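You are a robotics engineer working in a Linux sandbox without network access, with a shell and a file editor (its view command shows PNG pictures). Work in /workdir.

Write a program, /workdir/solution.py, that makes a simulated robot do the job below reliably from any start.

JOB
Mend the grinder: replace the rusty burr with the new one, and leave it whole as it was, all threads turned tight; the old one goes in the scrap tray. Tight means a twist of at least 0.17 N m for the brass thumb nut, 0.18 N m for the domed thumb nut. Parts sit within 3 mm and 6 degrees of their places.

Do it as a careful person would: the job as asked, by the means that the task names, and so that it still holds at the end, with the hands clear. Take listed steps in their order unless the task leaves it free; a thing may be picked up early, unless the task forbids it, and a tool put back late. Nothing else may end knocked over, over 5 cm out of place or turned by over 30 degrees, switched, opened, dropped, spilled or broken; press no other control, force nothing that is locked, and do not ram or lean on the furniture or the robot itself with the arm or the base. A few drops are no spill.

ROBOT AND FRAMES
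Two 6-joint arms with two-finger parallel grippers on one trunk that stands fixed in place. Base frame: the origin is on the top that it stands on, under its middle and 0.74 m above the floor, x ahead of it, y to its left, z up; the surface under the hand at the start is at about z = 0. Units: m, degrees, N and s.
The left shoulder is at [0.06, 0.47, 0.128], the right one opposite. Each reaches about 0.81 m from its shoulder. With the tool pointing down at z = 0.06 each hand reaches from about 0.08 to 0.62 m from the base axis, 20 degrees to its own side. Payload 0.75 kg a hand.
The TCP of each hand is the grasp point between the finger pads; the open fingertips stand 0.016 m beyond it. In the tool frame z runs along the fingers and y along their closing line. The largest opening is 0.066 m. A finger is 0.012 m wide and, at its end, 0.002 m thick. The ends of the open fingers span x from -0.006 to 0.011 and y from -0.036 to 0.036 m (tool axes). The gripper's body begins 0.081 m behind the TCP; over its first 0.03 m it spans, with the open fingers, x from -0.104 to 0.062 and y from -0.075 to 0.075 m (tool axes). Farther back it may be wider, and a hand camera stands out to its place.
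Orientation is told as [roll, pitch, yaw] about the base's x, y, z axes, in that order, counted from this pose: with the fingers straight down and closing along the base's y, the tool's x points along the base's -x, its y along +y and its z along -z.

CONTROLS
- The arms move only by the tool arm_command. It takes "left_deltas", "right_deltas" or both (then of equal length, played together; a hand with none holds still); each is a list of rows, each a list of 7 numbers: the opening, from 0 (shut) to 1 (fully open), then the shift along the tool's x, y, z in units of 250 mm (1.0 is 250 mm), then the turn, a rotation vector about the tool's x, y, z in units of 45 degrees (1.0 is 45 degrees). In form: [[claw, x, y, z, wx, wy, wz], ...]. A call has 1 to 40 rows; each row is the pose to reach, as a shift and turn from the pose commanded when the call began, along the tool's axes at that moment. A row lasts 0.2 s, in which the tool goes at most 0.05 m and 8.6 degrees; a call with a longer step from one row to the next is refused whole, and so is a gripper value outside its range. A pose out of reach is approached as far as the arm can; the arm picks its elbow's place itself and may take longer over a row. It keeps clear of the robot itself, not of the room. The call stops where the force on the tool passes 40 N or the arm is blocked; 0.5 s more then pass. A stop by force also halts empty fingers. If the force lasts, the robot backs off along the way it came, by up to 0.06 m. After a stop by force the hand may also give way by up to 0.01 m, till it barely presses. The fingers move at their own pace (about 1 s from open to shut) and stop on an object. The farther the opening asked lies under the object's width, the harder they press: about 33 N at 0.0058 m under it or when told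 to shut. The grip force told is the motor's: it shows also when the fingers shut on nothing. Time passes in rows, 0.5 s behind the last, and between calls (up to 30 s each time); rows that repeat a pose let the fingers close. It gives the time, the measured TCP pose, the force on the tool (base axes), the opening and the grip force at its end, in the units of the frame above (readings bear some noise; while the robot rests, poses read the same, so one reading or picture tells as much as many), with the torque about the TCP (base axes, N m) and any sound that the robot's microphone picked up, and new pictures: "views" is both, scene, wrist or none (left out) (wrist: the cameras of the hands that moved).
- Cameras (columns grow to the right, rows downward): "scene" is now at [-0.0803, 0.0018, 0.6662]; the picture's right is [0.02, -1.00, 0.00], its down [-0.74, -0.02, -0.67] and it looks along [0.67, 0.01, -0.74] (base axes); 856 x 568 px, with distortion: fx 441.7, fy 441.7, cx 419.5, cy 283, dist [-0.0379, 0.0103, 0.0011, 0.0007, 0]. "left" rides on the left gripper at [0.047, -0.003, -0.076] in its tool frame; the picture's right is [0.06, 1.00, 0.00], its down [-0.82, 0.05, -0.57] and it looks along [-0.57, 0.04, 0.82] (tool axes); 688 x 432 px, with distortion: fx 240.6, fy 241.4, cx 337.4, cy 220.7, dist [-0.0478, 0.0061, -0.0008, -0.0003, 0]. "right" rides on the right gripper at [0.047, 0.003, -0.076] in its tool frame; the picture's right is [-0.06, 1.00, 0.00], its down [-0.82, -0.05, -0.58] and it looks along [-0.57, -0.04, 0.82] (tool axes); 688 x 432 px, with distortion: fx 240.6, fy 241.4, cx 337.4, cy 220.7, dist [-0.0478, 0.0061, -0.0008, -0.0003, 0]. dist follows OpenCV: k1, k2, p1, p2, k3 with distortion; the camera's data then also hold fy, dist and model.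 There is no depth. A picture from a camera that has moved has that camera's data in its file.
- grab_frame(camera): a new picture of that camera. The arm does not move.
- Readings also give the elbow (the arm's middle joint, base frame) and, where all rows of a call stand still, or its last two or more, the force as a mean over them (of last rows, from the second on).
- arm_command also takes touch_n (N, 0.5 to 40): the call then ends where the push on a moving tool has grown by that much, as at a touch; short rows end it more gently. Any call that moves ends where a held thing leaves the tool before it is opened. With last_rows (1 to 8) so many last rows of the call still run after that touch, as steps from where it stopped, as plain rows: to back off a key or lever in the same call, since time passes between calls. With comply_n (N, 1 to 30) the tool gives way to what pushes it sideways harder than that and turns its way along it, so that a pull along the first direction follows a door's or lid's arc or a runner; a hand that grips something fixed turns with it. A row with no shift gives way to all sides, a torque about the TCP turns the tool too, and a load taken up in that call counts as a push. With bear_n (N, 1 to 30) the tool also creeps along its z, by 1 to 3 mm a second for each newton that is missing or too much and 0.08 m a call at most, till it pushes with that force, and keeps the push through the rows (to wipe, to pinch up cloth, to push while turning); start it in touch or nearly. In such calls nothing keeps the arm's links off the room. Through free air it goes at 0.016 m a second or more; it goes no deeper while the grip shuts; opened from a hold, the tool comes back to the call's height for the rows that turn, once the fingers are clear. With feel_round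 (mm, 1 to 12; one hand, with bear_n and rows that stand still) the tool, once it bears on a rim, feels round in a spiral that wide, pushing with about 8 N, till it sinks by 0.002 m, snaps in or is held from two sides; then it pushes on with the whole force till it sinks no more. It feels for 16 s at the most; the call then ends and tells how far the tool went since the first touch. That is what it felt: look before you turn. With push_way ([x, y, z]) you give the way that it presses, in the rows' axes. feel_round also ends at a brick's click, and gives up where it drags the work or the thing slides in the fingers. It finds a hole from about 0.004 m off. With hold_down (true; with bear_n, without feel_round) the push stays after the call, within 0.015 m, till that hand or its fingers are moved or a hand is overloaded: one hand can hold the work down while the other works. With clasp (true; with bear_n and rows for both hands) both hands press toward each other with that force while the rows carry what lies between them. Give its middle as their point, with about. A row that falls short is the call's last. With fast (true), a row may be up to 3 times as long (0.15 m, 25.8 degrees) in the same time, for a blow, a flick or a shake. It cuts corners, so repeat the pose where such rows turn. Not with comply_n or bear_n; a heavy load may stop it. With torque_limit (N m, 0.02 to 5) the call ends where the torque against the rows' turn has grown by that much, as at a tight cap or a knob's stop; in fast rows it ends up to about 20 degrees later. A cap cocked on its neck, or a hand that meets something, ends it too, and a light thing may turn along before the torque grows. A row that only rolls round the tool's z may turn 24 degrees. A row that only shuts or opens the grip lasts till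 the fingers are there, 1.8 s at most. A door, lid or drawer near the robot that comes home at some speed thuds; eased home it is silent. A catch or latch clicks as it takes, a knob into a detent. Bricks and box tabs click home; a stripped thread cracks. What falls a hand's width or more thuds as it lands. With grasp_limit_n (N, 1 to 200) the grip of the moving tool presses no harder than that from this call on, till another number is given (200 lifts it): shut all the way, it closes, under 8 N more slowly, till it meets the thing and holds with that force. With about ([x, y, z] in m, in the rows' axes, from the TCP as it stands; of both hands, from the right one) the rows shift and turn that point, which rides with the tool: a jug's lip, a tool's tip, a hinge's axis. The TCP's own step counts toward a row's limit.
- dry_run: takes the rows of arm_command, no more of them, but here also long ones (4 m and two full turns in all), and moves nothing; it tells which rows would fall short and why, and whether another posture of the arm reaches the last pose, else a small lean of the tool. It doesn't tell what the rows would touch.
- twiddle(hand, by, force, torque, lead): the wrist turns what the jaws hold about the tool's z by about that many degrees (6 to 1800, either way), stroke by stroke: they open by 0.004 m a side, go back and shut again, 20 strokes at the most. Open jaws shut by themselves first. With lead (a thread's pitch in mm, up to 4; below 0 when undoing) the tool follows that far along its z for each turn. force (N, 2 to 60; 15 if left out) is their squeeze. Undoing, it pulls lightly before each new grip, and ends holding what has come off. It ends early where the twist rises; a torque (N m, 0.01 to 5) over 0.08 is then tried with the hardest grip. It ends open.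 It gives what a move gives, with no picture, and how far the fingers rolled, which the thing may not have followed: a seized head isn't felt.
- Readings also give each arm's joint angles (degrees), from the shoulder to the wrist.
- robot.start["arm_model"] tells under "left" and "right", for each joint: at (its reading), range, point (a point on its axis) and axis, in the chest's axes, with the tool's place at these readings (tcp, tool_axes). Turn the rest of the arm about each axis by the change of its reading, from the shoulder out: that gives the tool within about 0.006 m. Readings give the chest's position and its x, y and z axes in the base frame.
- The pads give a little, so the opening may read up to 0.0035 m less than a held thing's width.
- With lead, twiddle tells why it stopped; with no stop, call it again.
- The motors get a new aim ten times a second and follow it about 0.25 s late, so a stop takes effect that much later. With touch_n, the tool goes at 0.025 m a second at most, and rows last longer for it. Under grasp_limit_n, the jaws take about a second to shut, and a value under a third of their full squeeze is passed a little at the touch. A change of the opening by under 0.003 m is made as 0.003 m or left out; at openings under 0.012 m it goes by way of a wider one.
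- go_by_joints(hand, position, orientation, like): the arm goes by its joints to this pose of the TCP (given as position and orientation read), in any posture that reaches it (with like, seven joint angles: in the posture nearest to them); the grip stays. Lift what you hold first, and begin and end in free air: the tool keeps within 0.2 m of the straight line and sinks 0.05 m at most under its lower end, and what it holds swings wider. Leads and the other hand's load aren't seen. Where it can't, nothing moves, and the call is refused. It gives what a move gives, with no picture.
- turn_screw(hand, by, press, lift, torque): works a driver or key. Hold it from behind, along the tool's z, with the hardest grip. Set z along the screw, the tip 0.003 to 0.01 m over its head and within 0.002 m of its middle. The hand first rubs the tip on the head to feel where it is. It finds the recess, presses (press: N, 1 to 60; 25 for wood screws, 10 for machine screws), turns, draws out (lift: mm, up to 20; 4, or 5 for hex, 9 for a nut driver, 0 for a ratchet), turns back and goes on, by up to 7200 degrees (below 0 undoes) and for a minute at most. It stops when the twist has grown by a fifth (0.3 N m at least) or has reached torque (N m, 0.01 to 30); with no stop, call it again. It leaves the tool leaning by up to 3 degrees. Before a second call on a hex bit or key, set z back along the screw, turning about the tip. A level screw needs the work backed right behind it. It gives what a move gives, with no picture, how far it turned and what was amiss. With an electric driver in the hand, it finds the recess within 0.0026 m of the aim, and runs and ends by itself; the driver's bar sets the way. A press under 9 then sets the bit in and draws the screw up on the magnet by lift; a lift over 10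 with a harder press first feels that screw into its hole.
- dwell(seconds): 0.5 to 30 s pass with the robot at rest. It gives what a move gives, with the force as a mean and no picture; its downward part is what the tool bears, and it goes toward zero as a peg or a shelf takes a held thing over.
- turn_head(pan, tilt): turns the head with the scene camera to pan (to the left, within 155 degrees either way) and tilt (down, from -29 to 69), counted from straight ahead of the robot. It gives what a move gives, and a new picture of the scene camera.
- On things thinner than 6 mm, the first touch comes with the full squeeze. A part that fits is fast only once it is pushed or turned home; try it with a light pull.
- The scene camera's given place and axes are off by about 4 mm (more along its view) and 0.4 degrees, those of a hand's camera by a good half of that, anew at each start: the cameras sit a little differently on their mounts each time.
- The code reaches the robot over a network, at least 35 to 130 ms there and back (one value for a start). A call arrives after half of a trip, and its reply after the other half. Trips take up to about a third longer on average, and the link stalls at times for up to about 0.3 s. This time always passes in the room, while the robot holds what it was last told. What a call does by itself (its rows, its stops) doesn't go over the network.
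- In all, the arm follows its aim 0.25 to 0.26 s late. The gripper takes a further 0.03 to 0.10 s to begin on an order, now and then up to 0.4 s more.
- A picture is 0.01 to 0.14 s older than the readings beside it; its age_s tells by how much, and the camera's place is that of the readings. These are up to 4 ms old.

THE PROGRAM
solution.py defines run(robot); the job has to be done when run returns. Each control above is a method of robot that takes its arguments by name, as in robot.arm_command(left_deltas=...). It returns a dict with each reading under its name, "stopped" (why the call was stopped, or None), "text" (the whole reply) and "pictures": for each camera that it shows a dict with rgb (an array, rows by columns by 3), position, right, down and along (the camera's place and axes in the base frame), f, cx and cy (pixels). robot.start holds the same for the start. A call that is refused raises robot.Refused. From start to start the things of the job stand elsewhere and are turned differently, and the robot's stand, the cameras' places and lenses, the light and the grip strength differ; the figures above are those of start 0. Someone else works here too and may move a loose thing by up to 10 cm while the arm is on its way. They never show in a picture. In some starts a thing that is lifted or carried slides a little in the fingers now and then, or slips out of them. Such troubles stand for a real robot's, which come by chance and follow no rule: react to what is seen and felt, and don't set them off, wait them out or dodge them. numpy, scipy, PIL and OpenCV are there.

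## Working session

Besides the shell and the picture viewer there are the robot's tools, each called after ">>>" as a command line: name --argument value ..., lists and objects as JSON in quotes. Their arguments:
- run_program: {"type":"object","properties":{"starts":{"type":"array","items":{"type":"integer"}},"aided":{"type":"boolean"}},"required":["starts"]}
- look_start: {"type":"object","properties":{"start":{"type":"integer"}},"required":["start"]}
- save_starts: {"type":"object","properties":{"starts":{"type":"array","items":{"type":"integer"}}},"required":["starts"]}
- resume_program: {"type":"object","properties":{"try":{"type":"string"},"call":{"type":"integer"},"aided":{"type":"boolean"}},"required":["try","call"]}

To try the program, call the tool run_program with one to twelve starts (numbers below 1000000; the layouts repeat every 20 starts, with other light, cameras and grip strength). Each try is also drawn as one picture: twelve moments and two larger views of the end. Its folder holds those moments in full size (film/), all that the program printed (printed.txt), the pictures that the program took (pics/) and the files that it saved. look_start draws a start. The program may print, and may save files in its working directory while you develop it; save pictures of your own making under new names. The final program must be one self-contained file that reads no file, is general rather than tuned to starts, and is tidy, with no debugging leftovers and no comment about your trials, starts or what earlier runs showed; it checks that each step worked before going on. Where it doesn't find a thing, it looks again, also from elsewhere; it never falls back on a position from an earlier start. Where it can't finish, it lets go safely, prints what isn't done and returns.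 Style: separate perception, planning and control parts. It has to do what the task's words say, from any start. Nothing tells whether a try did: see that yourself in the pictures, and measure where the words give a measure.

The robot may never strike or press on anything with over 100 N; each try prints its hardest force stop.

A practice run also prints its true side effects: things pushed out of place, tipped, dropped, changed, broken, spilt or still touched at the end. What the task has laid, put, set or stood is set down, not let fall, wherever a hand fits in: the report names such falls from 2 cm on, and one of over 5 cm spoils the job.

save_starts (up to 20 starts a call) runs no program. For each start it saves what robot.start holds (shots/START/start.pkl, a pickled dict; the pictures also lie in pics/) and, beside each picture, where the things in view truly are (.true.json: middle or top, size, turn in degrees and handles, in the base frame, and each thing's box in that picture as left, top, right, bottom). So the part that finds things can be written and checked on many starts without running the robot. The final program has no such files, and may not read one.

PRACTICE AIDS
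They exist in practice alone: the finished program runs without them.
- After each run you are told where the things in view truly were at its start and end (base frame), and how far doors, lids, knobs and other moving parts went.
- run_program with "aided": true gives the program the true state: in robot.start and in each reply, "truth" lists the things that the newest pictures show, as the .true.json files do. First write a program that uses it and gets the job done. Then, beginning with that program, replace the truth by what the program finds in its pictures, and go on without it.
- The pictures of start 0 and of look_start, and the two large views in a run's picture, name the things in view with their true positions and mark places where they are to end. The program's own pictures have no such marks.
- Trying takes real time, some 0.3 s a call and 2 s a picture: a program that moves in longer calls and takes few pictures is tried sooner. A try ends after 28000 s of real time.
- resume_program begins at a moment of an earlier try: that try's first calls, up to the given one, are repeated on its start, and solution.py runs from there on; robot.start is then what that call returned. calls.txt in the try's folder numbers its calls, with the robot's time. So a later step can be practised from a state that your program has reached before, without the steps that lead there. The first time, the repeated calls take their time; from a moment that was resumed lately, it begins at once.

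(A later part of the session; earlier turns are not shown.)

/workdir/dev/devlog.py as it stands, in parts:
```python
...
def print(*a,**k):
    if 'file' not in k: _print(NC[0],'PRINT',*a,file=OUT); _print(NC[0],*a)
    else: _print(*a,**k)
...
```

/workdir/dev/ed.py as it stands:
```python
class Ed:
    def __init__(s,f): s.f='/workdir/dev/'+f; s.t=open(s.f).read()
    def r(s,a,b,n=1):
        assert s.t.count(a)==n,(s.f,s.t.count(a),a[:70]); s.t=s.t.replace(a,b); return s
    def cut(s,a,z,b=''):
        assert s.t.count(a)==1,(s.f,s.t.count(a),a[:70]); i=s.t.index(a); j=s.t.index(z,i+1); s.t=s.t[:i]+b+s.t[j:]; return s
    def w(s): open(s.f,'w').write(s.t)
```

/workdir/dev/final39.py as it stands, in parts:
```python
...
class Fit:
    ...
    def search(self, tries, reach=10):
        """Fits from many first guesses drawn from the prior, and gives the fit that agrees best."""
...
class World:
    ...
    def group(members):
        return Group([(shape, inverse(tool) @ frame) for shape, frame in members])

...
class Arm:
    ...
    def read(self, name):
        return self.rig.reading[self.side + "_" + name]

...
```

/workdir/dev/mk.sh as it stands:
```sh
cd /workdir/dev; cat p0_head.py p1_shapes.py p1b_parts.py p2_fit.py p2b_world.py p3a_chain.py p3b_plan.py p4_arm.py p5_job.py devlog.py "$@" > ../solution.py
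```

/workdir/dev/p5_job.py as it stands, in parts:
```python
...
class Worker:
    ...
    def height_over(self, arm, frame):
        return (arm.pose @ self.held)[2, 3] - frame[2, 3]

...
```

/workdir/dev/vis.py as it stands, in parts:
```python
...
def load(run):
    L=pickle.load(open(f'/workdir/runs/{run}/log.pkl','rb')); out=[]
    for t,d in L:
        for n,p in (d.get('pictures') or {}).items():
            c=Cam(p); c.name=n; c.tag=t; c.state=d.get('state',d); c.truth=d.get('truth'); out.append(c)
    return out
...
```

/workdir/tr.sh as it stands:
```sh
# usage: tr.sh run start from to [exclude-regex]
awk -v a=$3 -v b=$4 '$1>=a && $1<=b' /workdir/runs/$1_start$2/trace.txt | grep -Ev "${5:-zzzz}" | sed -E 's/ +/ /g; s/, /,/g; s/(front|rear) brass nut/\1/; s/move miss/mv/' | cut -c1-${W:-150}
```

View /workdir/pics/z.png

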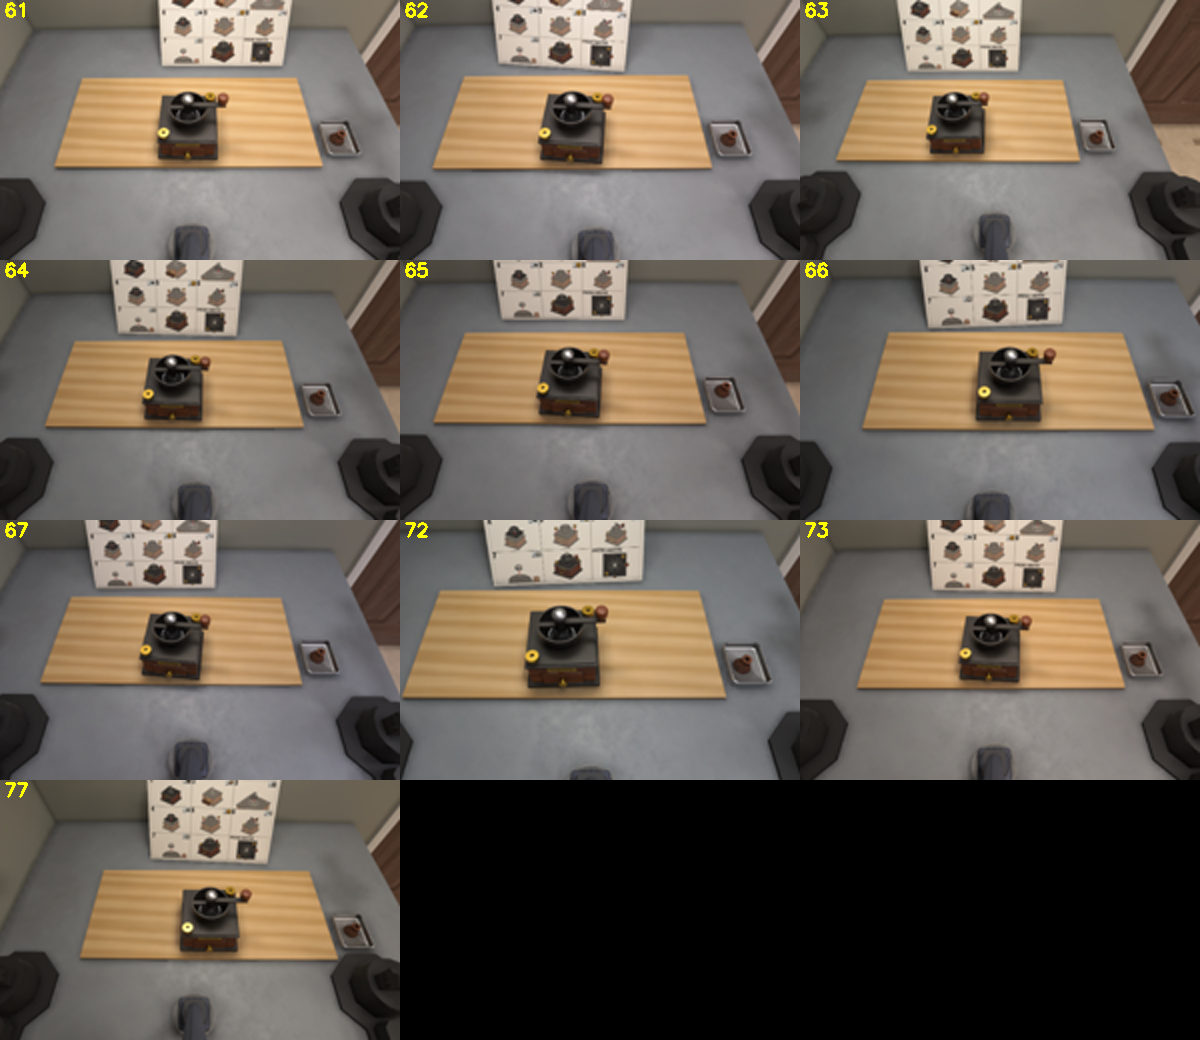

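>>> run_program --starts '[72,80,81,88,89,90,91,94,95,96,98,99]'

```text
start 72: the program ran to its end; ended at 1349 s after 908 calls; force stops 0; side effects: none; picture: runs/040_start72/film.png
truly, at the start (base frame, m): grounds drawer middle [0.271, 0.06, 0.045], turned -90.0 degrees; burr middle [0.324, 0.201, 0.03], turned 150.0 degrees; iron hopper middle [0.295, 0.06, 0.124], turned -90.0 degrees; crank middle [0.295, 0.017, 0.169], turned -90.0 degrees; brass thumb nut middle [0.238, 0.117, 0.109], turned -90.0 degrees; brass thumb nut middle [0.352, 0.003, 0.109], turned -90.0 degrees; domed thumb nut middle [0.295, 0.06, 0.173], turned -90.0 degrees; rusty burr middle [0.295, 0.06, 0.115], turned -90.0 degrees; scrap top [0.28, -0.365, 0.004], turned -90.0 degrees; coffee grinder middle [0.295, 0.06, 0.092], turned -90.0 degrees; grinder parts board middle [0.355, 0.06, 0.006], turned -90.0 degrees; scrap tray middle [0.28, -0.365, 0.011], turned -90.0 degrees; grinder leaflet middle [0.642, 0.069, 0.133], turned -87.0 degrees
truly, at the end (base frame, m): grounds drawer middle [0.27, 0.058, 0.045], turned -92.0 degrees; burr middle [0.294, 0.056, 0.115], turned 148.0 degrees; iron hopper middle [0.294, 0.057, 0.124], turned -92.0 degrees; crank middle [0.292, 0.014, 0.169], turned -91.0 degrees; brass thumb nut middle [0.239, 0.116, 0.109], turned 22.0 degrees; brass thumb nut middle [0.349, -0.002, 0.109], turned 113.0 degrees; domed thumb nut middle [0.294, 0.057, 0.173], turned -171.0 degrees; rusty burr middle [0.277, -0.359, 0.022], turned -107.0 degrees; scrap top [0.28, -0.365, 0.004], turned -90.0 degrees; scrap tray middle [0.28, -0.365, 0.011], turned -90.0 degrees
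790 Setback: the domed nut is not where it should be
906 The grinder has its new burr and is whole again; the rusty burr is in the scrap tray.
908 cpu 119

start 80: the program ran to its end; ended at 1463 s after 907 calls; force stops 0; side effects: none; picture: runs/040_start80/film.png
truly, at the start (base frame, m): grounds drawer middle [0.271, 0.11, 0.045], turned -90.0 degrees; burr middle [0.287, 0.322, 0.03], turned -175.0 degrees; iron hopper middle [0.295, 0.11, 0.124], turned -90.0 degrees; crank middle [0.295, 0.067, 0.169], turned -90.0 degrees; brass thumb nut middle [0.238, 0.167, 0.109], turned -90.0 degrees; brass thumb nut middle [0.352, 0.053, 0.109], turned -90.0 degrees; domed thumb nut middle [0.295, 0.11, 0.173], turned -90.0 degrees; rusty burr middle [0.295, 0.11, 0.115], turned -90.0 degrees; scrap top [0.28, -0.315, 0.004], turned -90.0 degrees; coffee grinder middle [0.295, 0.11, 0.092], turned -90.0 degrees; grinder parts board middle [0.355, 0.11, 0.006], turned -90.0 degrees; scrap tray middle [0.28, -0.315, 0.011], turned -90.0 degrees; grinder leaflet middle [0.648, 0.134, 0.133], turned -87.0 degrees
truly, at the end (base frame, m): grounds drawer middle [0.273, 0.108, 0.045], turned -90.0 degrees; burr middle [0.297, 0.107, 0.115], turned -175.0 degrees; iron hopper middle [0.297, 0.107, 0.124], turned -90.0 degrees; crank middle [0.296, 0.064, 0.169], turned -90.0 degrees; brass thumb nut middle [0.24, 0.165, 0.109], turned -152.0 degrees; brass thumb nut middle [0.353, 0.05, 0.109], turned -79.0 degrees; domed thumb nut middle [0.297, 0.107, 0.173], turned 20.0 degrees; rusty burr middle [0.276, -0.317, 0.022], turned -155.0 degrees; scrap top [0.28, -0.315, 0.004], turned -90.0 degrees; scrap tray middle [0.28, -0.315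, 0.011], turned -90.0 degrees; coffee grinder middle [0.297, 0.107, 0.092], turned -90.0 degrees
905 The grinder has its new burr and is whole again; the rusty burr is in the scrap tray.
907 cpu 120

start 81: the program ran to its end; ended at 1331 s after 824 calls; force stops 0; side effects: none; picture: runs/040_start81/film.png
truly, at the start (base frame, m): grounds drawer middle [0.272, 0.01, 0.045], turned -90.0 degrees; burr middle [0.348, -0.119, 0.03], turned -44.0 degrees; iron hopper middle [0.295, 0.01, 0.124], turned -90.0 degrees; crank middle [0.295, -0.033, 0.169], turned -90.0 degrees; brass thumb nut middle [0.238, 0.067, 0.109], turned -90.0 degrees; brass thumb nut middle [0.352, -0.047, 0.109], turned -90.0 degrees; domed thumb nut middle [0.295, 0.01, 0.173], turned -90.0 degrees; rusty burr middle [0.295, 0.01, 0.115], turned -90.0 degrees; scrap top [0.28, -0.415, 0.004], turned -90.0 degrees; coffee grinder middle [0.295, 0.01, 0.092], turned -90.0 degrees; grinder parts board middle [0.355, 0.01, 0.006], turned -90.0 degrees; scrap tray middle [0.28, -0.415, 0.011], turned -90.0 degrees; grinder leaflet middle [0.672, -0.104, 0.133], turned -90.0 degrees
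truly, at the end (base frame, m): grounds drawer middle [0.271, 0.011, 0.045], turned -91.0 degrees; burr middle [0.295, 0.011, 0.115], turned -47.0 degrees; iron hopper middle [0.295, 0.01, 0.124], turned -91.0 degrees; crank middle [0.293, -0.033, 0.169], turned -91.0 degrees; brass thumb nut middle [0.238, 0.068, 0.109], turned -110.0 degrees; brass thumb nut middle [0.35, -0.048, 0.109], turned 95.0 degrees; domed thumb nut middle [0.294, 0.01, 0.173], turned 12.0 degrees; rusty burr middle [0.281, -0.412, 0.022], turned -147.0 degrees; scrap top [0.28, -0.415, 0.004], turned -90.0 degrees; scrap tray middle [0.28, -0.415, 0.011], turned -90.0 degrees
822 The grinder has its new burr and is whole again; the rusty burr is in the scrap tray.
824 cpu 115

start 88: the program ran to its end; ended at 1278 s after 802 calls; force stops 0; side effects: none; picture: runs/040_start88/film.png
truly, at the start (base frame, m): grounds drawer middle [0.271, 0.11, 0.045], turned -90.0 degrees; burr middle [0.222, 0.313, 0.03], turned -9.0 degrees; iron hopper middle [0.295, 0.11, 0.124], turned -90.0 degrees; crank middle [0.295, 0.067, 0.169], turned -90.0 degrees; brass thumb nut middle [0.238, 0.167, 0.109], turned -90.0 degrees; brass thumb nut middle [0.352, 0.053, 0.109], turned -90.0 degrees; domed thumb nut middle [0.295, 0.11, 0.173], turned -90.0 degrees; rusty burr middle [0.295, 0.11, 0.115], turned -90.0 degrees; scrap top [0.28, -0.315, 0.004], turned -90.0 degrees; coffee grinder middle [0.295, 0.11, 0.092], turned -90.0 degrees; grinder parts board middle [0.355, 0.11, 0.006], turned -90.0 degrees; scrap tray middle [0.28, -0.315, 0.011], turned -90.0 degrees; grinder leaflet middle [0.667, 0.066, 0.133], turned -88.0 degrees
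truly, at the end (base frame, m): grounds drawer middle [0.272, 0.11, 0.045], turned -90.0 degrees; burr middle [0.295, 0.109, 0.115], turned 0.0 degrees; iron hopper middle [0.294, 0.11, 0.124], turned -90.0 degrees; crank middle [0.295, 0.067, 0.169], turned -89.0 degrees; brass thumb nut middle [0.238, 0.167, 0.109], turned -104.0 degrees; brass thumb nut middle [0.352, 0.053, 0.109], turned -19.0 degrees; domed thumb nut middle [0.295, 0.11, 0.173], turned 32.0 degrees; rusty burr middle [0.277, -0.316, 0.022], turned -152.0 degrees; scrap top [0.28, -0.315, 0.004], turned -90.0 degrees; scrap tray middle [0.28, -0.315, 0.011], turned -90.0 degrees; coffee grinder middle [0.295, 0.11, 0.092], turned -90.0 degrees
800 The grinder has its new burr and is whole again; the rusty burr is in the scrap tray.
802 cpu 110

start 89: the program ran to its end; ended at 1358 s after 825 calls; force stops 0; side effects: none; picture: runs/040_start89/film.png
truly, at the start (base frame, m): grounds drawer middle [0.272, 0.06, 0.045], turned -90.0 degrees; burr middle [0.317, 0.231, 0.03], turned -106.0 degrees; iron hopper middle [0.295, 0.06, 0.124], turned -90.0 degrees; crank middle [0.295, 0.017, 0.169], turned -90.0 degrees; brass thumb nut middle [0.238, 0.117, 0.109], turned -90.0 degrees; brass thumb nut middle [0.352, 0.003, 0.109], turned -90.0 degrees; domed thumb nut middle [0.295, 0.06, 0.173], turned -90.0 degrees; rusty burr middle [0.295, 0.06, 0.115], turned -90.0 degrees; scrap top [0.28, -0.365, 0.004], turned -90.0 degrees; coffee grinder middle [0.295, 0.06, 0.092], turned -90.0 degrees; grinder parts board middle [0.355, 0.06, 0.006], turned -90.0 degrees; scrap tray middle [0.28, -0.365, 0.011], turned -90.0 degrees; grinder leaflet middle [0.656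, 0.034, 0.133], turned -95.0 degrees
truly, at the end (base frame, m): grounds drawer middle [0.271, 0.058, 0.045], turned -91.0 degrees; burr middle [0.295, 0.057, 0.115], turned -105.0 degrees; iron hopper middle [0.294, 0.057, 0.124], turned -91.0 degrees; crank middle [0.294, 0.015, 0.169], turned -90.0 degrees; brass thumb nut middle [0.239, 0.116, 0.109], turned -22.0 degrees; brass thumb nut middle [0.351, 0.0, 0.109], turned -102.0 degrees; domed thumb nut middle [0.295, 0.058, 0.173], turned 14.0 degrees; rusty burr middle [0.276, -0.361, 0.022], turned -120.0 degrees; scrap top [0.28, -0.365, 0.004], turned -90.0 degrees; scrap tray middle [0.28, -0.365, 0.011], turned -90.0 degrees
823 The grinder has its new burr and is whole again; the rusty burr is in the scrap tray.
825 cpu 118

start 90: the program ran to its end; ended at 1307 s after 799 calls; force stops 0; side effects: none; picture: runs/040_start90/film.png
truly, at the start (base frame, m): grounds drawer middle [0.271, 0.06, 0.045], turned -90.0 degrees; burr middle [0.337, 0.204, 0.03], turned 71.0 degrees; iron hopper middle [0.295, 0.06, 0.124], turned -90.0 degrees; crank middle [0.295, 0.017, 0.169], turned -90.0 degrees; brass thumb nut middle [0.238, 0.117, 0.109], turned -90.0 degrees; brass thumb nut middle [0.352, 0.003, 0.109], turned -90.0 degrees; domed thumb nut middle [0.295, 0.06, 0.173], turned -90.0 degrees; rusty burr middle [0.295, 0.06, 0.115], turned -90.0 degrees; scrap top [0.28, -0.365, 0.004], turned -90.0 degrees; coffee grinder middle [0.295, 0.06, 0.092], turned -90.0 degrees; grinder parts board middle [0.355, 0.06, 0.006], turned -90.0 degrees; scrap tray middle [0.28, -0.365, 0.011], turned -90.0 degrees
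truly, at the end (base frame, m): grounds drawer middle [0.271, 0.06, 0.045], turned -90.0 degrees; burr middle [0.295, 0.06, 0.115], turned 61.0 degrees; iron hopper middle [0.295, 0.059, 0.124], turned -90.0 degrees; crank middle [0.294, 0.017, 0.169], turned -90.0 degrees; brass thumb nut middle [0.238, 0.117, 0.109], turned -37.0 degrees; brass thumb nut middle [0.351, 0.002, 0.109], turned -69.0 degrees; domed thumb nut middle [0.295, 0.06, 0.173], turned 57.0 degrees; rusty burr middle [0.284, -0.36, 0.022], turned -118.0 degrees; scrap top [0.28, -0.365, 0.004], turned -90.0 degrees; scrap tray middle [0.28, -0.365, 0.011], turned -90.0 degrees
797 The grinder has its new burr and is whole again; the rusty burr is in the scrap tray.
799 cpu 118

start 91: the program ran to its end; ended at 1299 s after 826 calls; force stops 0; side effects: none; picture: runs/040_start91/film.png
truly, at the start (base frame, m): grounds drawer middle [0.272, 0.06, 0.045], turned -90.0 degrees; burr middle [0.32, 0.22, 0.03], turned -80.0 degrees; iron hopper middle [0.295, 0.06, 0.124], turned -90.0 degrees; crank middle [0.295, 0.017, 0.169], turned -90.0 degrees; brass thumb nut middle [0.238, 0.117, 0.109], turned -90.0 degrees; brass thumb nut middle [0.352, 0.003, 0.109], turned -90.0 degrees; domed thumb nut middle [0.295, 0.06, 0.173], turned -90.0 degrees; rusty burr middle [0.295, 0.06, 0.115], turned -90.0 degrees; scrap top [0.28, -0.365, 0.004], turned -90.0 degrees; coffee grinder middle [0.295, 0.06, 0.092], turned -90.0 degrees; grinder parts board middle [0.355, 0.06, 0.006], turned -90.0 degrees; scrap tray middle [0.28, -0.365, 0.011], turned -90.0 degrees; grinder leaflet middle [0.649, 0.026, 0.133], turned -87.0 degrees
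truly, at the end (base frame, m): grounds drawer middle [0.271, 0.059, 0.045], turned -91.0 degrees; burr middle [0.295, 0.058, 0.115], turned -84.0 degrees; iron hopper middle [0.295, 0.058, 0.124], turned -91.0 degrees; crank middle [0.293, 0.015, 0.169], turned -91.0 degrees; brass thumb nut middle [0.239, 0.116, 0.109], turned -62.0 degrees; brass thumb nut middle [0.35, 0.0, 0.109], turned 114.0 degrees; domed thumb nut middle [0.294, 0.058, 0.173], turned 55.0 degrees; rusty burr middle [0.286, -0.363, 0.022], turned -118.0 degrees; scrap top [0.28, -0.365, 0.004], turned -90.0 degrees; scrap tray middle [0.28, -0.365, 0.011], turned -90.0 degrees
824 The grinder has its new burr and is whole again; the rusty burr is in the scrap tray.
826 cpu 107

start 94: the program ran to its end; ended at 1262 s after 820 calls; force stops 0; side effects: none; picture: runs/040_start94/film.png
truly, at the start (base frame, m): grounds drawer middle [0.271, 0.06, 0.045], turned -90.0 degrees; burr middle [0.212, 0.237, 0.03], turned 142.0 degrees; iron hopper middle [0.295, 0.06, 0.124], turned -90.0 degrees; crank middle [0.295, 0.017, 0.169], turned -90.0 degrees; brass thumb nut middle [0.238, 0.117, 0.109], turned -90.0 degrees; brass thumb nut middle [0.352, 0.003, 0.109], turned -90.0 degrees; domed thumb nut middle [0.295, 0.06, 0.173], turned -90.0 degrees; rusty burr middle [0.295, 0.06, 0.115], turned -90.0 degrees; scrap top [0.28, -0.365, 0.004], turned -90.0 degrees; coffee grinder middle [0.295, 0.06, 0.092], turned -90.0 degrees; grinder parts board middle [0.355, 0.06, 0.006], turned -90.0 degrees; scrap tray middle [0.28, -0.365, 0.011], turned -90.0 degrees
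truly, at the end (base frame, m): grounds drawer middle [0.272, 0.06, 0.045], turned -90.0 degrees; burr middle [0.296, 0.06, 0.115], turned 144.0 degrees; iron hopper middle [0.296, 0.06, 0.124], turned -90.0 degrees; crank middle [0.295, 0.017, 0.169], turned -90.0 degrees; brass thumb nut middle [0.238, 0.117, 0.109], turned -62.0 degrees; brass thumb nut middle [0.352, 0.003, 0.109], turned -60.0 degrees; domed thumb nut middle [0.295, 0.06, 0.173], turned -121.0 degrees; rusty burr middle [0.277, -0.363, 0.022], turned -117.0 degrees; scrap top [0.28, -0.365, 0.004], turned -90.0 degrees; scrap tray middle [0.28, -0.365, 0.011], turned -90.0 degrees
818 The grinder has its new burr and is whole again; the rusty burr is in the scrap tray.
820 cpu 117

start 95: the program ran to its end; ended at 1431 s after 902 calls; force stops 0; side effects: none; picture: runs/040_start95/film.png
truly, at the start (base frame, m): grounds drawer middle [0.272, 0.06, 0.045], turned -90.0 degrees; burr middle [0.281, -0.087, 0.03], turned -71.0 degrees; iron hopper middle [0.295, 0.06, 0.124], turned -90.0 degrees; crank middle [0.295, 0.017, 0.169], turned -90.0 degrees; brass thumb nut middle [0.238, 0.117, 0.109], turned -90.0 degrees; brass thumb nut middle [0.352, 0.003, 0.109], turned -90.0 degrees; domed thumb nut middle [0.295, 0.06, 0.173], turned -90.0 degrees; rusty burr middle [0.295, 0.06, 0.115], turned -90.0 degrees; scrap top [0.28, -0.365, 0.004], turned -90.0 degrees; coffee grinder middle [0.295, 0.06, 0.092], turned -90.0 degrees; grinder parts board middle [0.355, 0.06, 0.006], turned -90.0 degrees; scrap tray middle [0.28, -0.365, 0.011], turned -90.0 degrees; grinder leaflet middle [0.646, 0.017, 0.133], turned -88.0 degrees
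truly, at the end (base frame, m): grounds drawer middle [0.269, 0.058, 0.045], turned -93.0 degrees; burr middle [0.293, 0.057, 0.115], turned -78.0 degrees; iron hopper middle [0.292, 0.057, 0.124], turned -93.0 degrees; crank middle [0.291, 0.014, 0.169], turned -92.0 degrees; brass thumb nut middle [0.239, 0.116, 0.109], turned -7.0 degrees; brass thumb nut middle [0.347, -0.003, 0.109], turned -42.0 degrees; domed thumb nut middle [0.293, 0.057, 0.173], turned 56.0 degrees; rusty burr middle [0.28, -0.364, 0.022], turned -115.0 degrees; scrap top [0.28, -0.365, 0.004], turned -90.0 degrees; scrap tray middle [0.28, -0.365, 0.011], turned -90.0 degrees
479 Setback: the hopper is not where it should be
630 Setback: the front brass nut slipped out of the hand
745 Setback: the crank slipped out of the hand
900 The grinder has its new burr and is whole again; the rusty burr is in the scrap tray.
902 cpu 151

start 96: the program ran to its end; ended at 1383 s after 869 calls; force stops 0; side effects: none; picture: runs/040_start96/film.png
truly, at the start (base frame, m): grounds drawer middle [0.271, 0.06, 0.045], turned -90.0 degrees; burr middle [0.43, 0.068, 0.03], turned -137.0 degrees; iron hopper middle [0.295, 0.06, 0.124], turned -90.0 degrees; crank middle [0.295, 0.017, 0.169], turned -90.0 degrees; brass thumb nut middle [0.238, 0.117, 0.109], turned -90.0 degrees; brass thumb nut middle [0.352, 0.003, 0.109], turned -90.0 degrees; domed thumb nut middle [0.295, 0.06, 0.173], turned -90.0 degrees; rusty burr middle [0.295, 0.06, 0.115], turned -90.0 degrees; scrap top [0.28, -0.365, 0.004], turned -90.0 degrees; coffee grinder middle [0.295, 0.06, 0.092], turned -90.0 degrees; grinder parts board middle [0.355, 0.06, 0.006], turned -90.0 degrees; scrap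 tray middle [0.28, -0.365, 0.011], turned -90.0 degrees; grinder leaflet middle [0.661, -0.009, 0.133], turned -95.0 degrees
truly, at the end (base frame, m): grounds drawer middle [0.269, 0.058, 0.045], turned -92.0 degrees; burr middle [0.293, 0.057, 0.115], turned 132.0 degrees; iron hopper middle [0.292, 0.057, 0.124], turned -92.0 degrees; crank middle [0.291, 0.014, 0.169], turned -93.0 degrees; brass thumb nut middle [0.238, 0.116, 0.109], turned -38.0 degrees; brass thumb nut middle [0.347, -0.002, 0.109], turned 142.0 degrees; domed thumb nut middle [0.293, 0.057, 0.173], turned 109.0 degrees; rusty burr middle [0.285, -0.363, 0.022], turned -153.0 degrees; scrap top [0.28, -0.365, 0.004], turned -90.0 degrees; scrap tray middle [0.28, -0.365, 0.011], turned -90.0 degrees
867 The grinder has its new burr and is whole again; the rusty burr is in the scrap tray.
869 cpu 115

start 98: the program ran to its end; ended at 1327 s after 855 calls; force stops 0; side effects: none; picture: runs/040_start98/film.png
truly, at the start (base frame, m): grounds drawer middle [0.272, 0.06, 0.045], turned -90.0 degrees; burr middle [0.241, 0.29, 0.03], turned 62.0 degrees; iron hopper middle [0.295, 0.06, 0.124], turned -90.0 degrees; crank middle [0.295, 0.017, 0.169], turned -90.0 degrees; brass thumb nut middle [0.238, 0.117, 0.109], turned -90.0 degrees; brass thumb nut middle [0.352, 0.003, 0.109], turned -90.0 degrees; domed thumb nut middle [0.295, 0.06, 0.173], turned -90.0 degrees; rusty burr middle [0.295, 0.06, 0.115], turned -90.0 degrees; scrap top [0.28, -0.365, 0.004], turned -90.0 degrees; coffee grinder middle [0.295, 0.06, 0.092], turned -90.0 degrees; grinder parts board middle [0.355, 0.06, 0.006], turned -90.0 degrees; scrap tray middle [0.28, -0.365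, 0.011], turned -90.0 degrees; grinder leaflet middle [0.665, 0.042, 0.133], turned -87.0 degrees
truly, at the end (base frame, m): grounds drawer middle [0.268, 0.056, 0.045], turned -94.0 degrees; burr middle [0.292, 0.055, 0.115], turned 54.0 degrees; iron hopper middle [0.292, 0.054, 0.124], turned -94.0 degrees; crank middle [0.289, 0.011, 0.169], turned -93.0 degrees; brass thumb nut middle [0.239, 0.115, 0.109], turned -102.0 degrees; brass thumb nut middle [0.345, -0.006, 0.109], turned -72.0 degrees; domed thumb nut middle [0.292, 0.054, 0.173], turned 57.0 degrees; rusty burr middle [0.279, -0.358, 0.022], turned -136.0 degrees; scrap top [0.28, -0.365, 0.004], turned -90.0 degrees; scrap tray middle [0.28, -0.365, 0.011], turned -90.0 degrees
416 Setback: the new burr is not where it should be
853 The grinder has its new burr and is whole again; the rusty burr is in the scrap tray.
855 cpu 120

start 99: the program ran to its end; ended at 1420 s after 867 calls; force stops 0; side effects: none; picture: runs/040_start99/film.png
truly, at the start (base frame, m): grounds drawer middle [0.271, 0.06, 0.045], turned -90.0 degrees; burr middle [0.204, 0.209, 0.03], turned -109.0 degrees; iron hopper middle [0.295, 0.06, 0.124], turned -90.0 degrees; crank middle [0.295, 0.017, 0.169], turned -90.0 degrees; brass thumb nut middle [0.238, 0.117, 0.109], turned -90.0 degrees; brass thumb nut middle [0.352, 0.003, 0.109], turned -90.0 degrees; domed thumb nut middle [0.295, 0.06, 0.173], turned -90.0 degrees; rusty burr middle [0.295, 0.06, 0.115], turned -90.0 degrees; scrap top [0.28, -0.365, 0.004], turned -90.0 degrees; coffee grinder middle [0.295, 0.06, 0.092], turned -90.0 degrees; grinder parts board middle [0.355, 0.06, 0.006], turned -90.0 degrees; scrap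 tray middle [0.28, -0.365, 0.011], turned -90.0 degrees; grinder leaflet middle [0.644, 0.115, 0.133], turned -89.0 degrees
truly, at the end (base frame, m): grounds drawer middle [0.27, 0.056, 0.045], turned -92.0 degrees; burr middle [0.294, 0.055, 0.115], turned -107.0 degrees; iron hopper middle [0.293, 0.055, 0.124], turned -92.0 degrees; crank middle [0.292, 0.013, 0.169], turned -91.0 degrees; brass thumb nut middle [0.239, 0.115, 0.109], turned -90.0 degrees; brass thumb nut middle [0.348, -0.004, 0.109], turned 104.0 degrees; domed thumb nut middle [0.293, 0.055, 0.173], turned 12.0 degrees; rusty burr middle [0.292, -0.363, 0.022], turned -133.0 degrees; scrap top [0.28, -0.365, 0.004], turned -90.0 degrees; scrap tray middle [0.28, -0.365, 0.011], turned -90.0 degrees
335 Setback: the hopper slipped out of the hand
473 Setback: the hopper is not where it should be
865 The grinder has its new burr and is whole again; the rusty burr is in the scrap tray.
867 cpu 160
```

```bash
cd /workdir/dev; python - <<'E'
import re,glob,numpy as np
for f in sorted(glob.glob('/workdir/runs/040_*/trace.txt')):
    cur=None; out=[]; free=[]; tw=[]; F=[]
    def flush():
        if cur and tw: out.append('%s %.2f-%.2f'%(cur,max(tw[-2:]),np.median(free[-3:]) if free else np.nan))
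    for l in open(f):
        m=re.search(r'BRING (\w+).* (seat|aside|tray) t',l)
        if m: flush(); ctx=m.group(1)+'>'+m.group(2); cur=m.group(1) if m.group(2)=='seat' else None; free=[]; tw=[]
        m=re.search(r'roll 3 ([\d.]+) .*Tz (\S+) w ([\d.]+)/(\d+)',l)
        if m and cur:
            if m.group(1)=='2.0': tw.append(float(m.group(2)))
            elif int(m.group(4))>5: free.append(float(m.group(2)))
        m=re.search(r' F (\[[^\]]*\])',l)
        if m and out is not None and 'ctx' in dir(): F.append((round(np.linalg.norm(eval(m.group(1)))),int(l.split()[0]),l.split()[1],ctx))
    flush(); print(f.split('/')[3][4:],out,sorted(F)[-1])
E
W=150 sh ../tr.sh 040 72 785 800 "fix|mv |travel|move"; W=150 sh ../tr.sh 040 95 475 490 "fix|mv |travel|move";  W=150 sh ../tr.sh 040 99 330 348 "fix|mv |travel|move"; W=150 sh ../tr.sh 040 99 470 484 "fix|mv |travel|move"
```

```text
start72 ['rear 0.38-0.01', 'front 0.33-0.03', 'domed 0.40-0.08'] (17, 376, 'lowered', 'hopper>aside')
start80 ['rear 0.37--0.19', 'front 0.35-0.05', 'domed 0.36-0.02'] (18, 297, 'lowered', 'rear>aside')
start81 ['rear 0.38-0.04', 'front 0.37-0.03', 'domed 0.41-0.03'] (24, 227, 'lowered', 'front>aside')
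start88 ['rear 0.35--0.15', 'front 0.36-0.02', 'domed 0.40--0.04'] (27, 79, 'lowered', 'domed>aside')
start89 ['rear 0.35--0.04', 'front 0.40--0.20', 'domed 0.36--0.04'] (21, 120, 'lowered', 'crank>aside')
start90 ['rear 0.37-0.03', 'front 0.36--0.06', 'domed 0.42-0.02'] (15, 323, 'move', 'hopper>aside')
start91 ['rear 0.39-0.01', 'front 0.36-0.02', 'domed 0.37-0.05'] (23, 211, 'lowered', 'front>aside')
start94 ['rear 0.37-0.04', 'front 0.37--0.18', 'domed 0.39--0.08'] (21, 202, 'lowered', 'front>aside')
start95 ['rear 0.36-0.04', 'front 0.37-0.04', 'domed 0.39-0.01'] (16, 554, 'feel', 'rear>seat')
start96 ['rear 0.32-0.03', 'front 0.38-0.02', 'domed 0.39-0.01'] (20, 128, 'lowered', 'crank>aside')
start98 ['rear 0.38-0.00', 'front 0.37-0.04', 'domed 0.43-0.06'] (17, 205, 'lowered', 'front>aside')
start99 ['rear 0.39-0.03', 'front 0.41--0.14', 'domed 0.38-0.04'] (19, 111, 'lowered', 'crank>aside')
785 sight crank True 0.69/83#0 [0.3,0.1,1.0] [8.0,-0.0,-1.0] 
785 BRING domed nut seat t 1150.9
785 TAKE domed nut left lean 0 t 1150.9
789 sight domed nut False 0.11/10#0 [400.9,219.9,11.1] tl 0 
790 sight domed nut False 0.08/7#0 [400.9,219.9,11.1] tl 0 
790 PRINT Setback: the domed nut is not where it should be
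790 WITHDRAW
792 FIND domed nut ([401,220,11],0,121) t 1159.2
795 guesses domed nut [('0.86 0.72/65',([427,290,19],31,-139)),('0.83 0.47/49',([555,155,11],91,179)),('0.72 0.45/47',([558,187,14],94,160))] 
478 sight hopper False 0.19/36#0 [280.2,260.6,12.3] [0.0,-0.0,-1.0] 
479 sight hopper False 0.18/35#0 [280.2,260.6,12.3] [0.0,-0.0,-1.0] 
479 PRINT Setback: the hopper is not where it should be
479 WITHDRAW
481 FIND hopper ([280,261,12],0,-1) t 747.1
484 guesses hopper [('1.11 0.84/207',([288,331,12],0,-178)),('0.60 0.44/84',([414,175,47],37,14)),('0.59 0.37/77',([438,171,28],35,0))] 
488 recognise hopper ([287,332,12],0,2) 
488 BRING hopper seat t 766.3
488 TAKE hopper left lean 0 t 766.3
330 load 0.55/69#2 H [1.5,0.2,56.0] rel [54.7,185.2,-42.7] [0.1,0.3,-0.6] 
331 feel miss [0.1,-0.4,2.0] p [359.7,239.4,106.3] F [0.9,-1.8,-5.3] Tz -0.04 w 20.1/33
332 feel miss [0.2,0.2,2.0] p [359.9,240.0,102.3] F [0.9,-0.5,-3.4] Tz 0.02 w 20.1/33
333 feel miss [-0.4,-0.2,-0.4] p [359.2,239.6,95.9] F [0.4,0.8,-4.6] Tz 0.02 w 20.1/33
334 feel miss [1.6,-1.7,3.0] p [361.3,238.1,92.9] F [0.6,-0.7,2.3] Tz -0.03 w 20.2/0
335 >> stopped in row 1 (left hand): the held thing left the tool; the commanded pose is now the measured one
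335 PRINT Setback: the hopper slipped out of the hand
335 WITHDRAW
337 FIND hopper ([363,238,37],1,-1) t 600.4
340 guesses hopper [('1.01 0.82/210',([360,239,13],0,-1)),('0.65 0.46/91',([434,240,57],43,-3)),('0.63 0.43/75',([445,85,57],43,7))] 
344 recognise hopper ([360,238,14],0,-1) 
344 BRING hopper aside t 619.1
344 TAKE hopper left lean 0 t 619.1
347 sight hopper True 0.82/187#25 [360.4,238.0,12.7] [0.0,-0.0,-1.0] 
472 sight hopper False 0.30/51#0 [360.2,240.5,12.6] [0.0,-0.0,-1.0] 
473 sight hopper False 0.26/48#0 [360.2,240.5,12.6] [0.0,-0.0,-1.0] 
473 PRINT Setback: the hopper is not where it should be
473 WITHDRAW
475 FIND hopper ([360,240,13],0,-1) t 773.0
478 guesses hopper [('1.03 0.77/171',([428,236,13],0,0)),('0.68 0.50/77',([459,262,42],41,-2)),('0.65 0.39/93',([421,240,43],31,180))] 
482 recognise hopper ([428,236,14],0,0) 
482 BRING hopper seat t 793.2
482 TAKE hopper left lean 0 t 793.2
```

```bash
cd /workdir/dev; W=150 sh ../tr.sh 040 88 73 80; W=150 sh ../tr.sh 040 81 221 227; W=150 sh ../tr.sh 040 91 206 211
```

```text
73 feel miss [-0.1,0.2,0.1] p [260.0,400.2,44.7] F [-0.1,-0.2,2.2] Tz 0.0 w 25.3/33
74 feel miss [-0.5,-0.0,-0.8] p [259.5,400.0,41.4] F [1.4,-0.1,1.4] Tz 0.01 w 25.3/33
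75 feel miss [-0.1,-0.1,0.1] p [260.0,399.9,39.0] F [-0.1,0.3,0.6] Tz 0.03 w 25.3/33
76 feel miss [0.0,-0.2,0.2] p [260.1,399.8,36.7] F [0.7,-0.5,1.2] Tz 0.02 w 25.3/33
77 feel miss [0.6,-0.2,-0.3] p [260.6,399.9,33.7] F [0.4,0.2,2.3] Tz 0.02 w 25.3/33
78 feel miss [0.1,-0.0,0.9] p [260.1,400.0,32.1] F [-3.2,-0.3,11.5] Tz 0.0 w 25.3/33
79 feel miss [0.4,-0.2,3.1] p [260.4,399.8,31.8] F [-8.4,1.0,25.5] Tz -0.03 w 25.3/33
79 lowered 0.4 p [260.4,399.8,31.8] F [-8.4,1.0,25.5] Tz -0.03 w 25.3/33
221 feel miss [1.8,1.2,0.7] p [261.3,322.2,43.3] F [0.7,0.6,2.4] Tz 0.05 w 23.3/34
222 feel miss [-0.4,0.3,-0.1] p [259.1,321.2,40.8] F [1.3,-0.4,1.7] Tz 0.0 w 23.3/33
223 feel miss [-0.7,0.3,0.0] p [258.8,321.2,38.3] F [-2.9,2.1,0.3] Tz 0.02 w 23.3/32
224 feel miss [1.0,-0.3,0.2] p [260.6,320.7,36.0] F [-0.4,-0.2,1.6] Tz -0.02 w 23.3/33
225 feel miss [1.2,-0.5,1.0] p [260.8,320.5,34.2] F [1.1,0.2,1.9] Tz -0.05 w 23.3/33
226 feel miss [0.9,-0.4,2.2] p [260.4,320.6,32.9] F [-0.5,0.2,9.4] Tz -0.02 w 23.3/33
227 feel miss [1.0,-0.6,4.4] p [260.5,320.4,32.6] F [-5.1,4.4,22.6] Tz 0.05 w 23.3/33
227 lowered 0.2 p [260.5,320.4,32.6] F [-5.1,4.4,22.6] Tz 0.05 w 23.3/33
206 feel miss [-0.3,0.6,0.1] p [279.7,300.7,43.1] F [-0.3,-0.5,1.1] Tz -0.03 w 24.8/33
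207 feel miss [-1.3,0.7,-1.6] p [278.8,300.8,39.0] F [-3.3,1.8,0.1] Tz 0.0 w 24.8/33
208 feel miss [0.8,-0.6,0.9] p [280.8,299.5,37.4] F [-0.6,0.2,1.5] Tz 0.0 w 24.8/33
209 feel miss [0.8,-0.3,0.8] p [280.8,299.8,34.8] F [1.1,-0.5,1.9] Tz 0.03 w 24.8/33
210 feel miss [1.0,-0.2,1.6] p [281.0,299.9,33.2] F [-1.3,-0.2,9.4] Tz 0.03 w 24.8/33
211 feel miss [1.1,-0.2,3.9] p [281.1,299.9,33.0] F [-6.9,3.8,21.1] Tz 0.03 w 24.8/33
211 lowered 1.2 p [281.1,299.9,33.0] F [-6.9,3.8,21.1] Tz 0.03 w 24.8/33
```

```bash
cd /workdir/dev; python - <<'E'
from ed import Ed
Ed('p5_job.py').r("""            progress = (before - self.height_over(arm, frame)) / step
            idle = idle + 1 if progress < 0.25 else 0
            if stopped or arm.read("wrist_force")[2] + self.load.kind.weight > (7 if progress < 0.5 else 14):
                return
""","""            height = self.height_over(arm, frame)
            idle = idle + 1 if before - height < step / 4 else 0
            enough = 7 if before - height < step / 2 or height < 0.002 else 14
            if stopped or arm.read("wrist_force")[2] + self.load.kind.weight > enough:
                return
""").w()
E
sh mk.sh e_drop.py; cd /tmp; python -c "
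import sys; sys.path.insert(0,'/workdir'); import solution; print('built')"
```

```text
built
```

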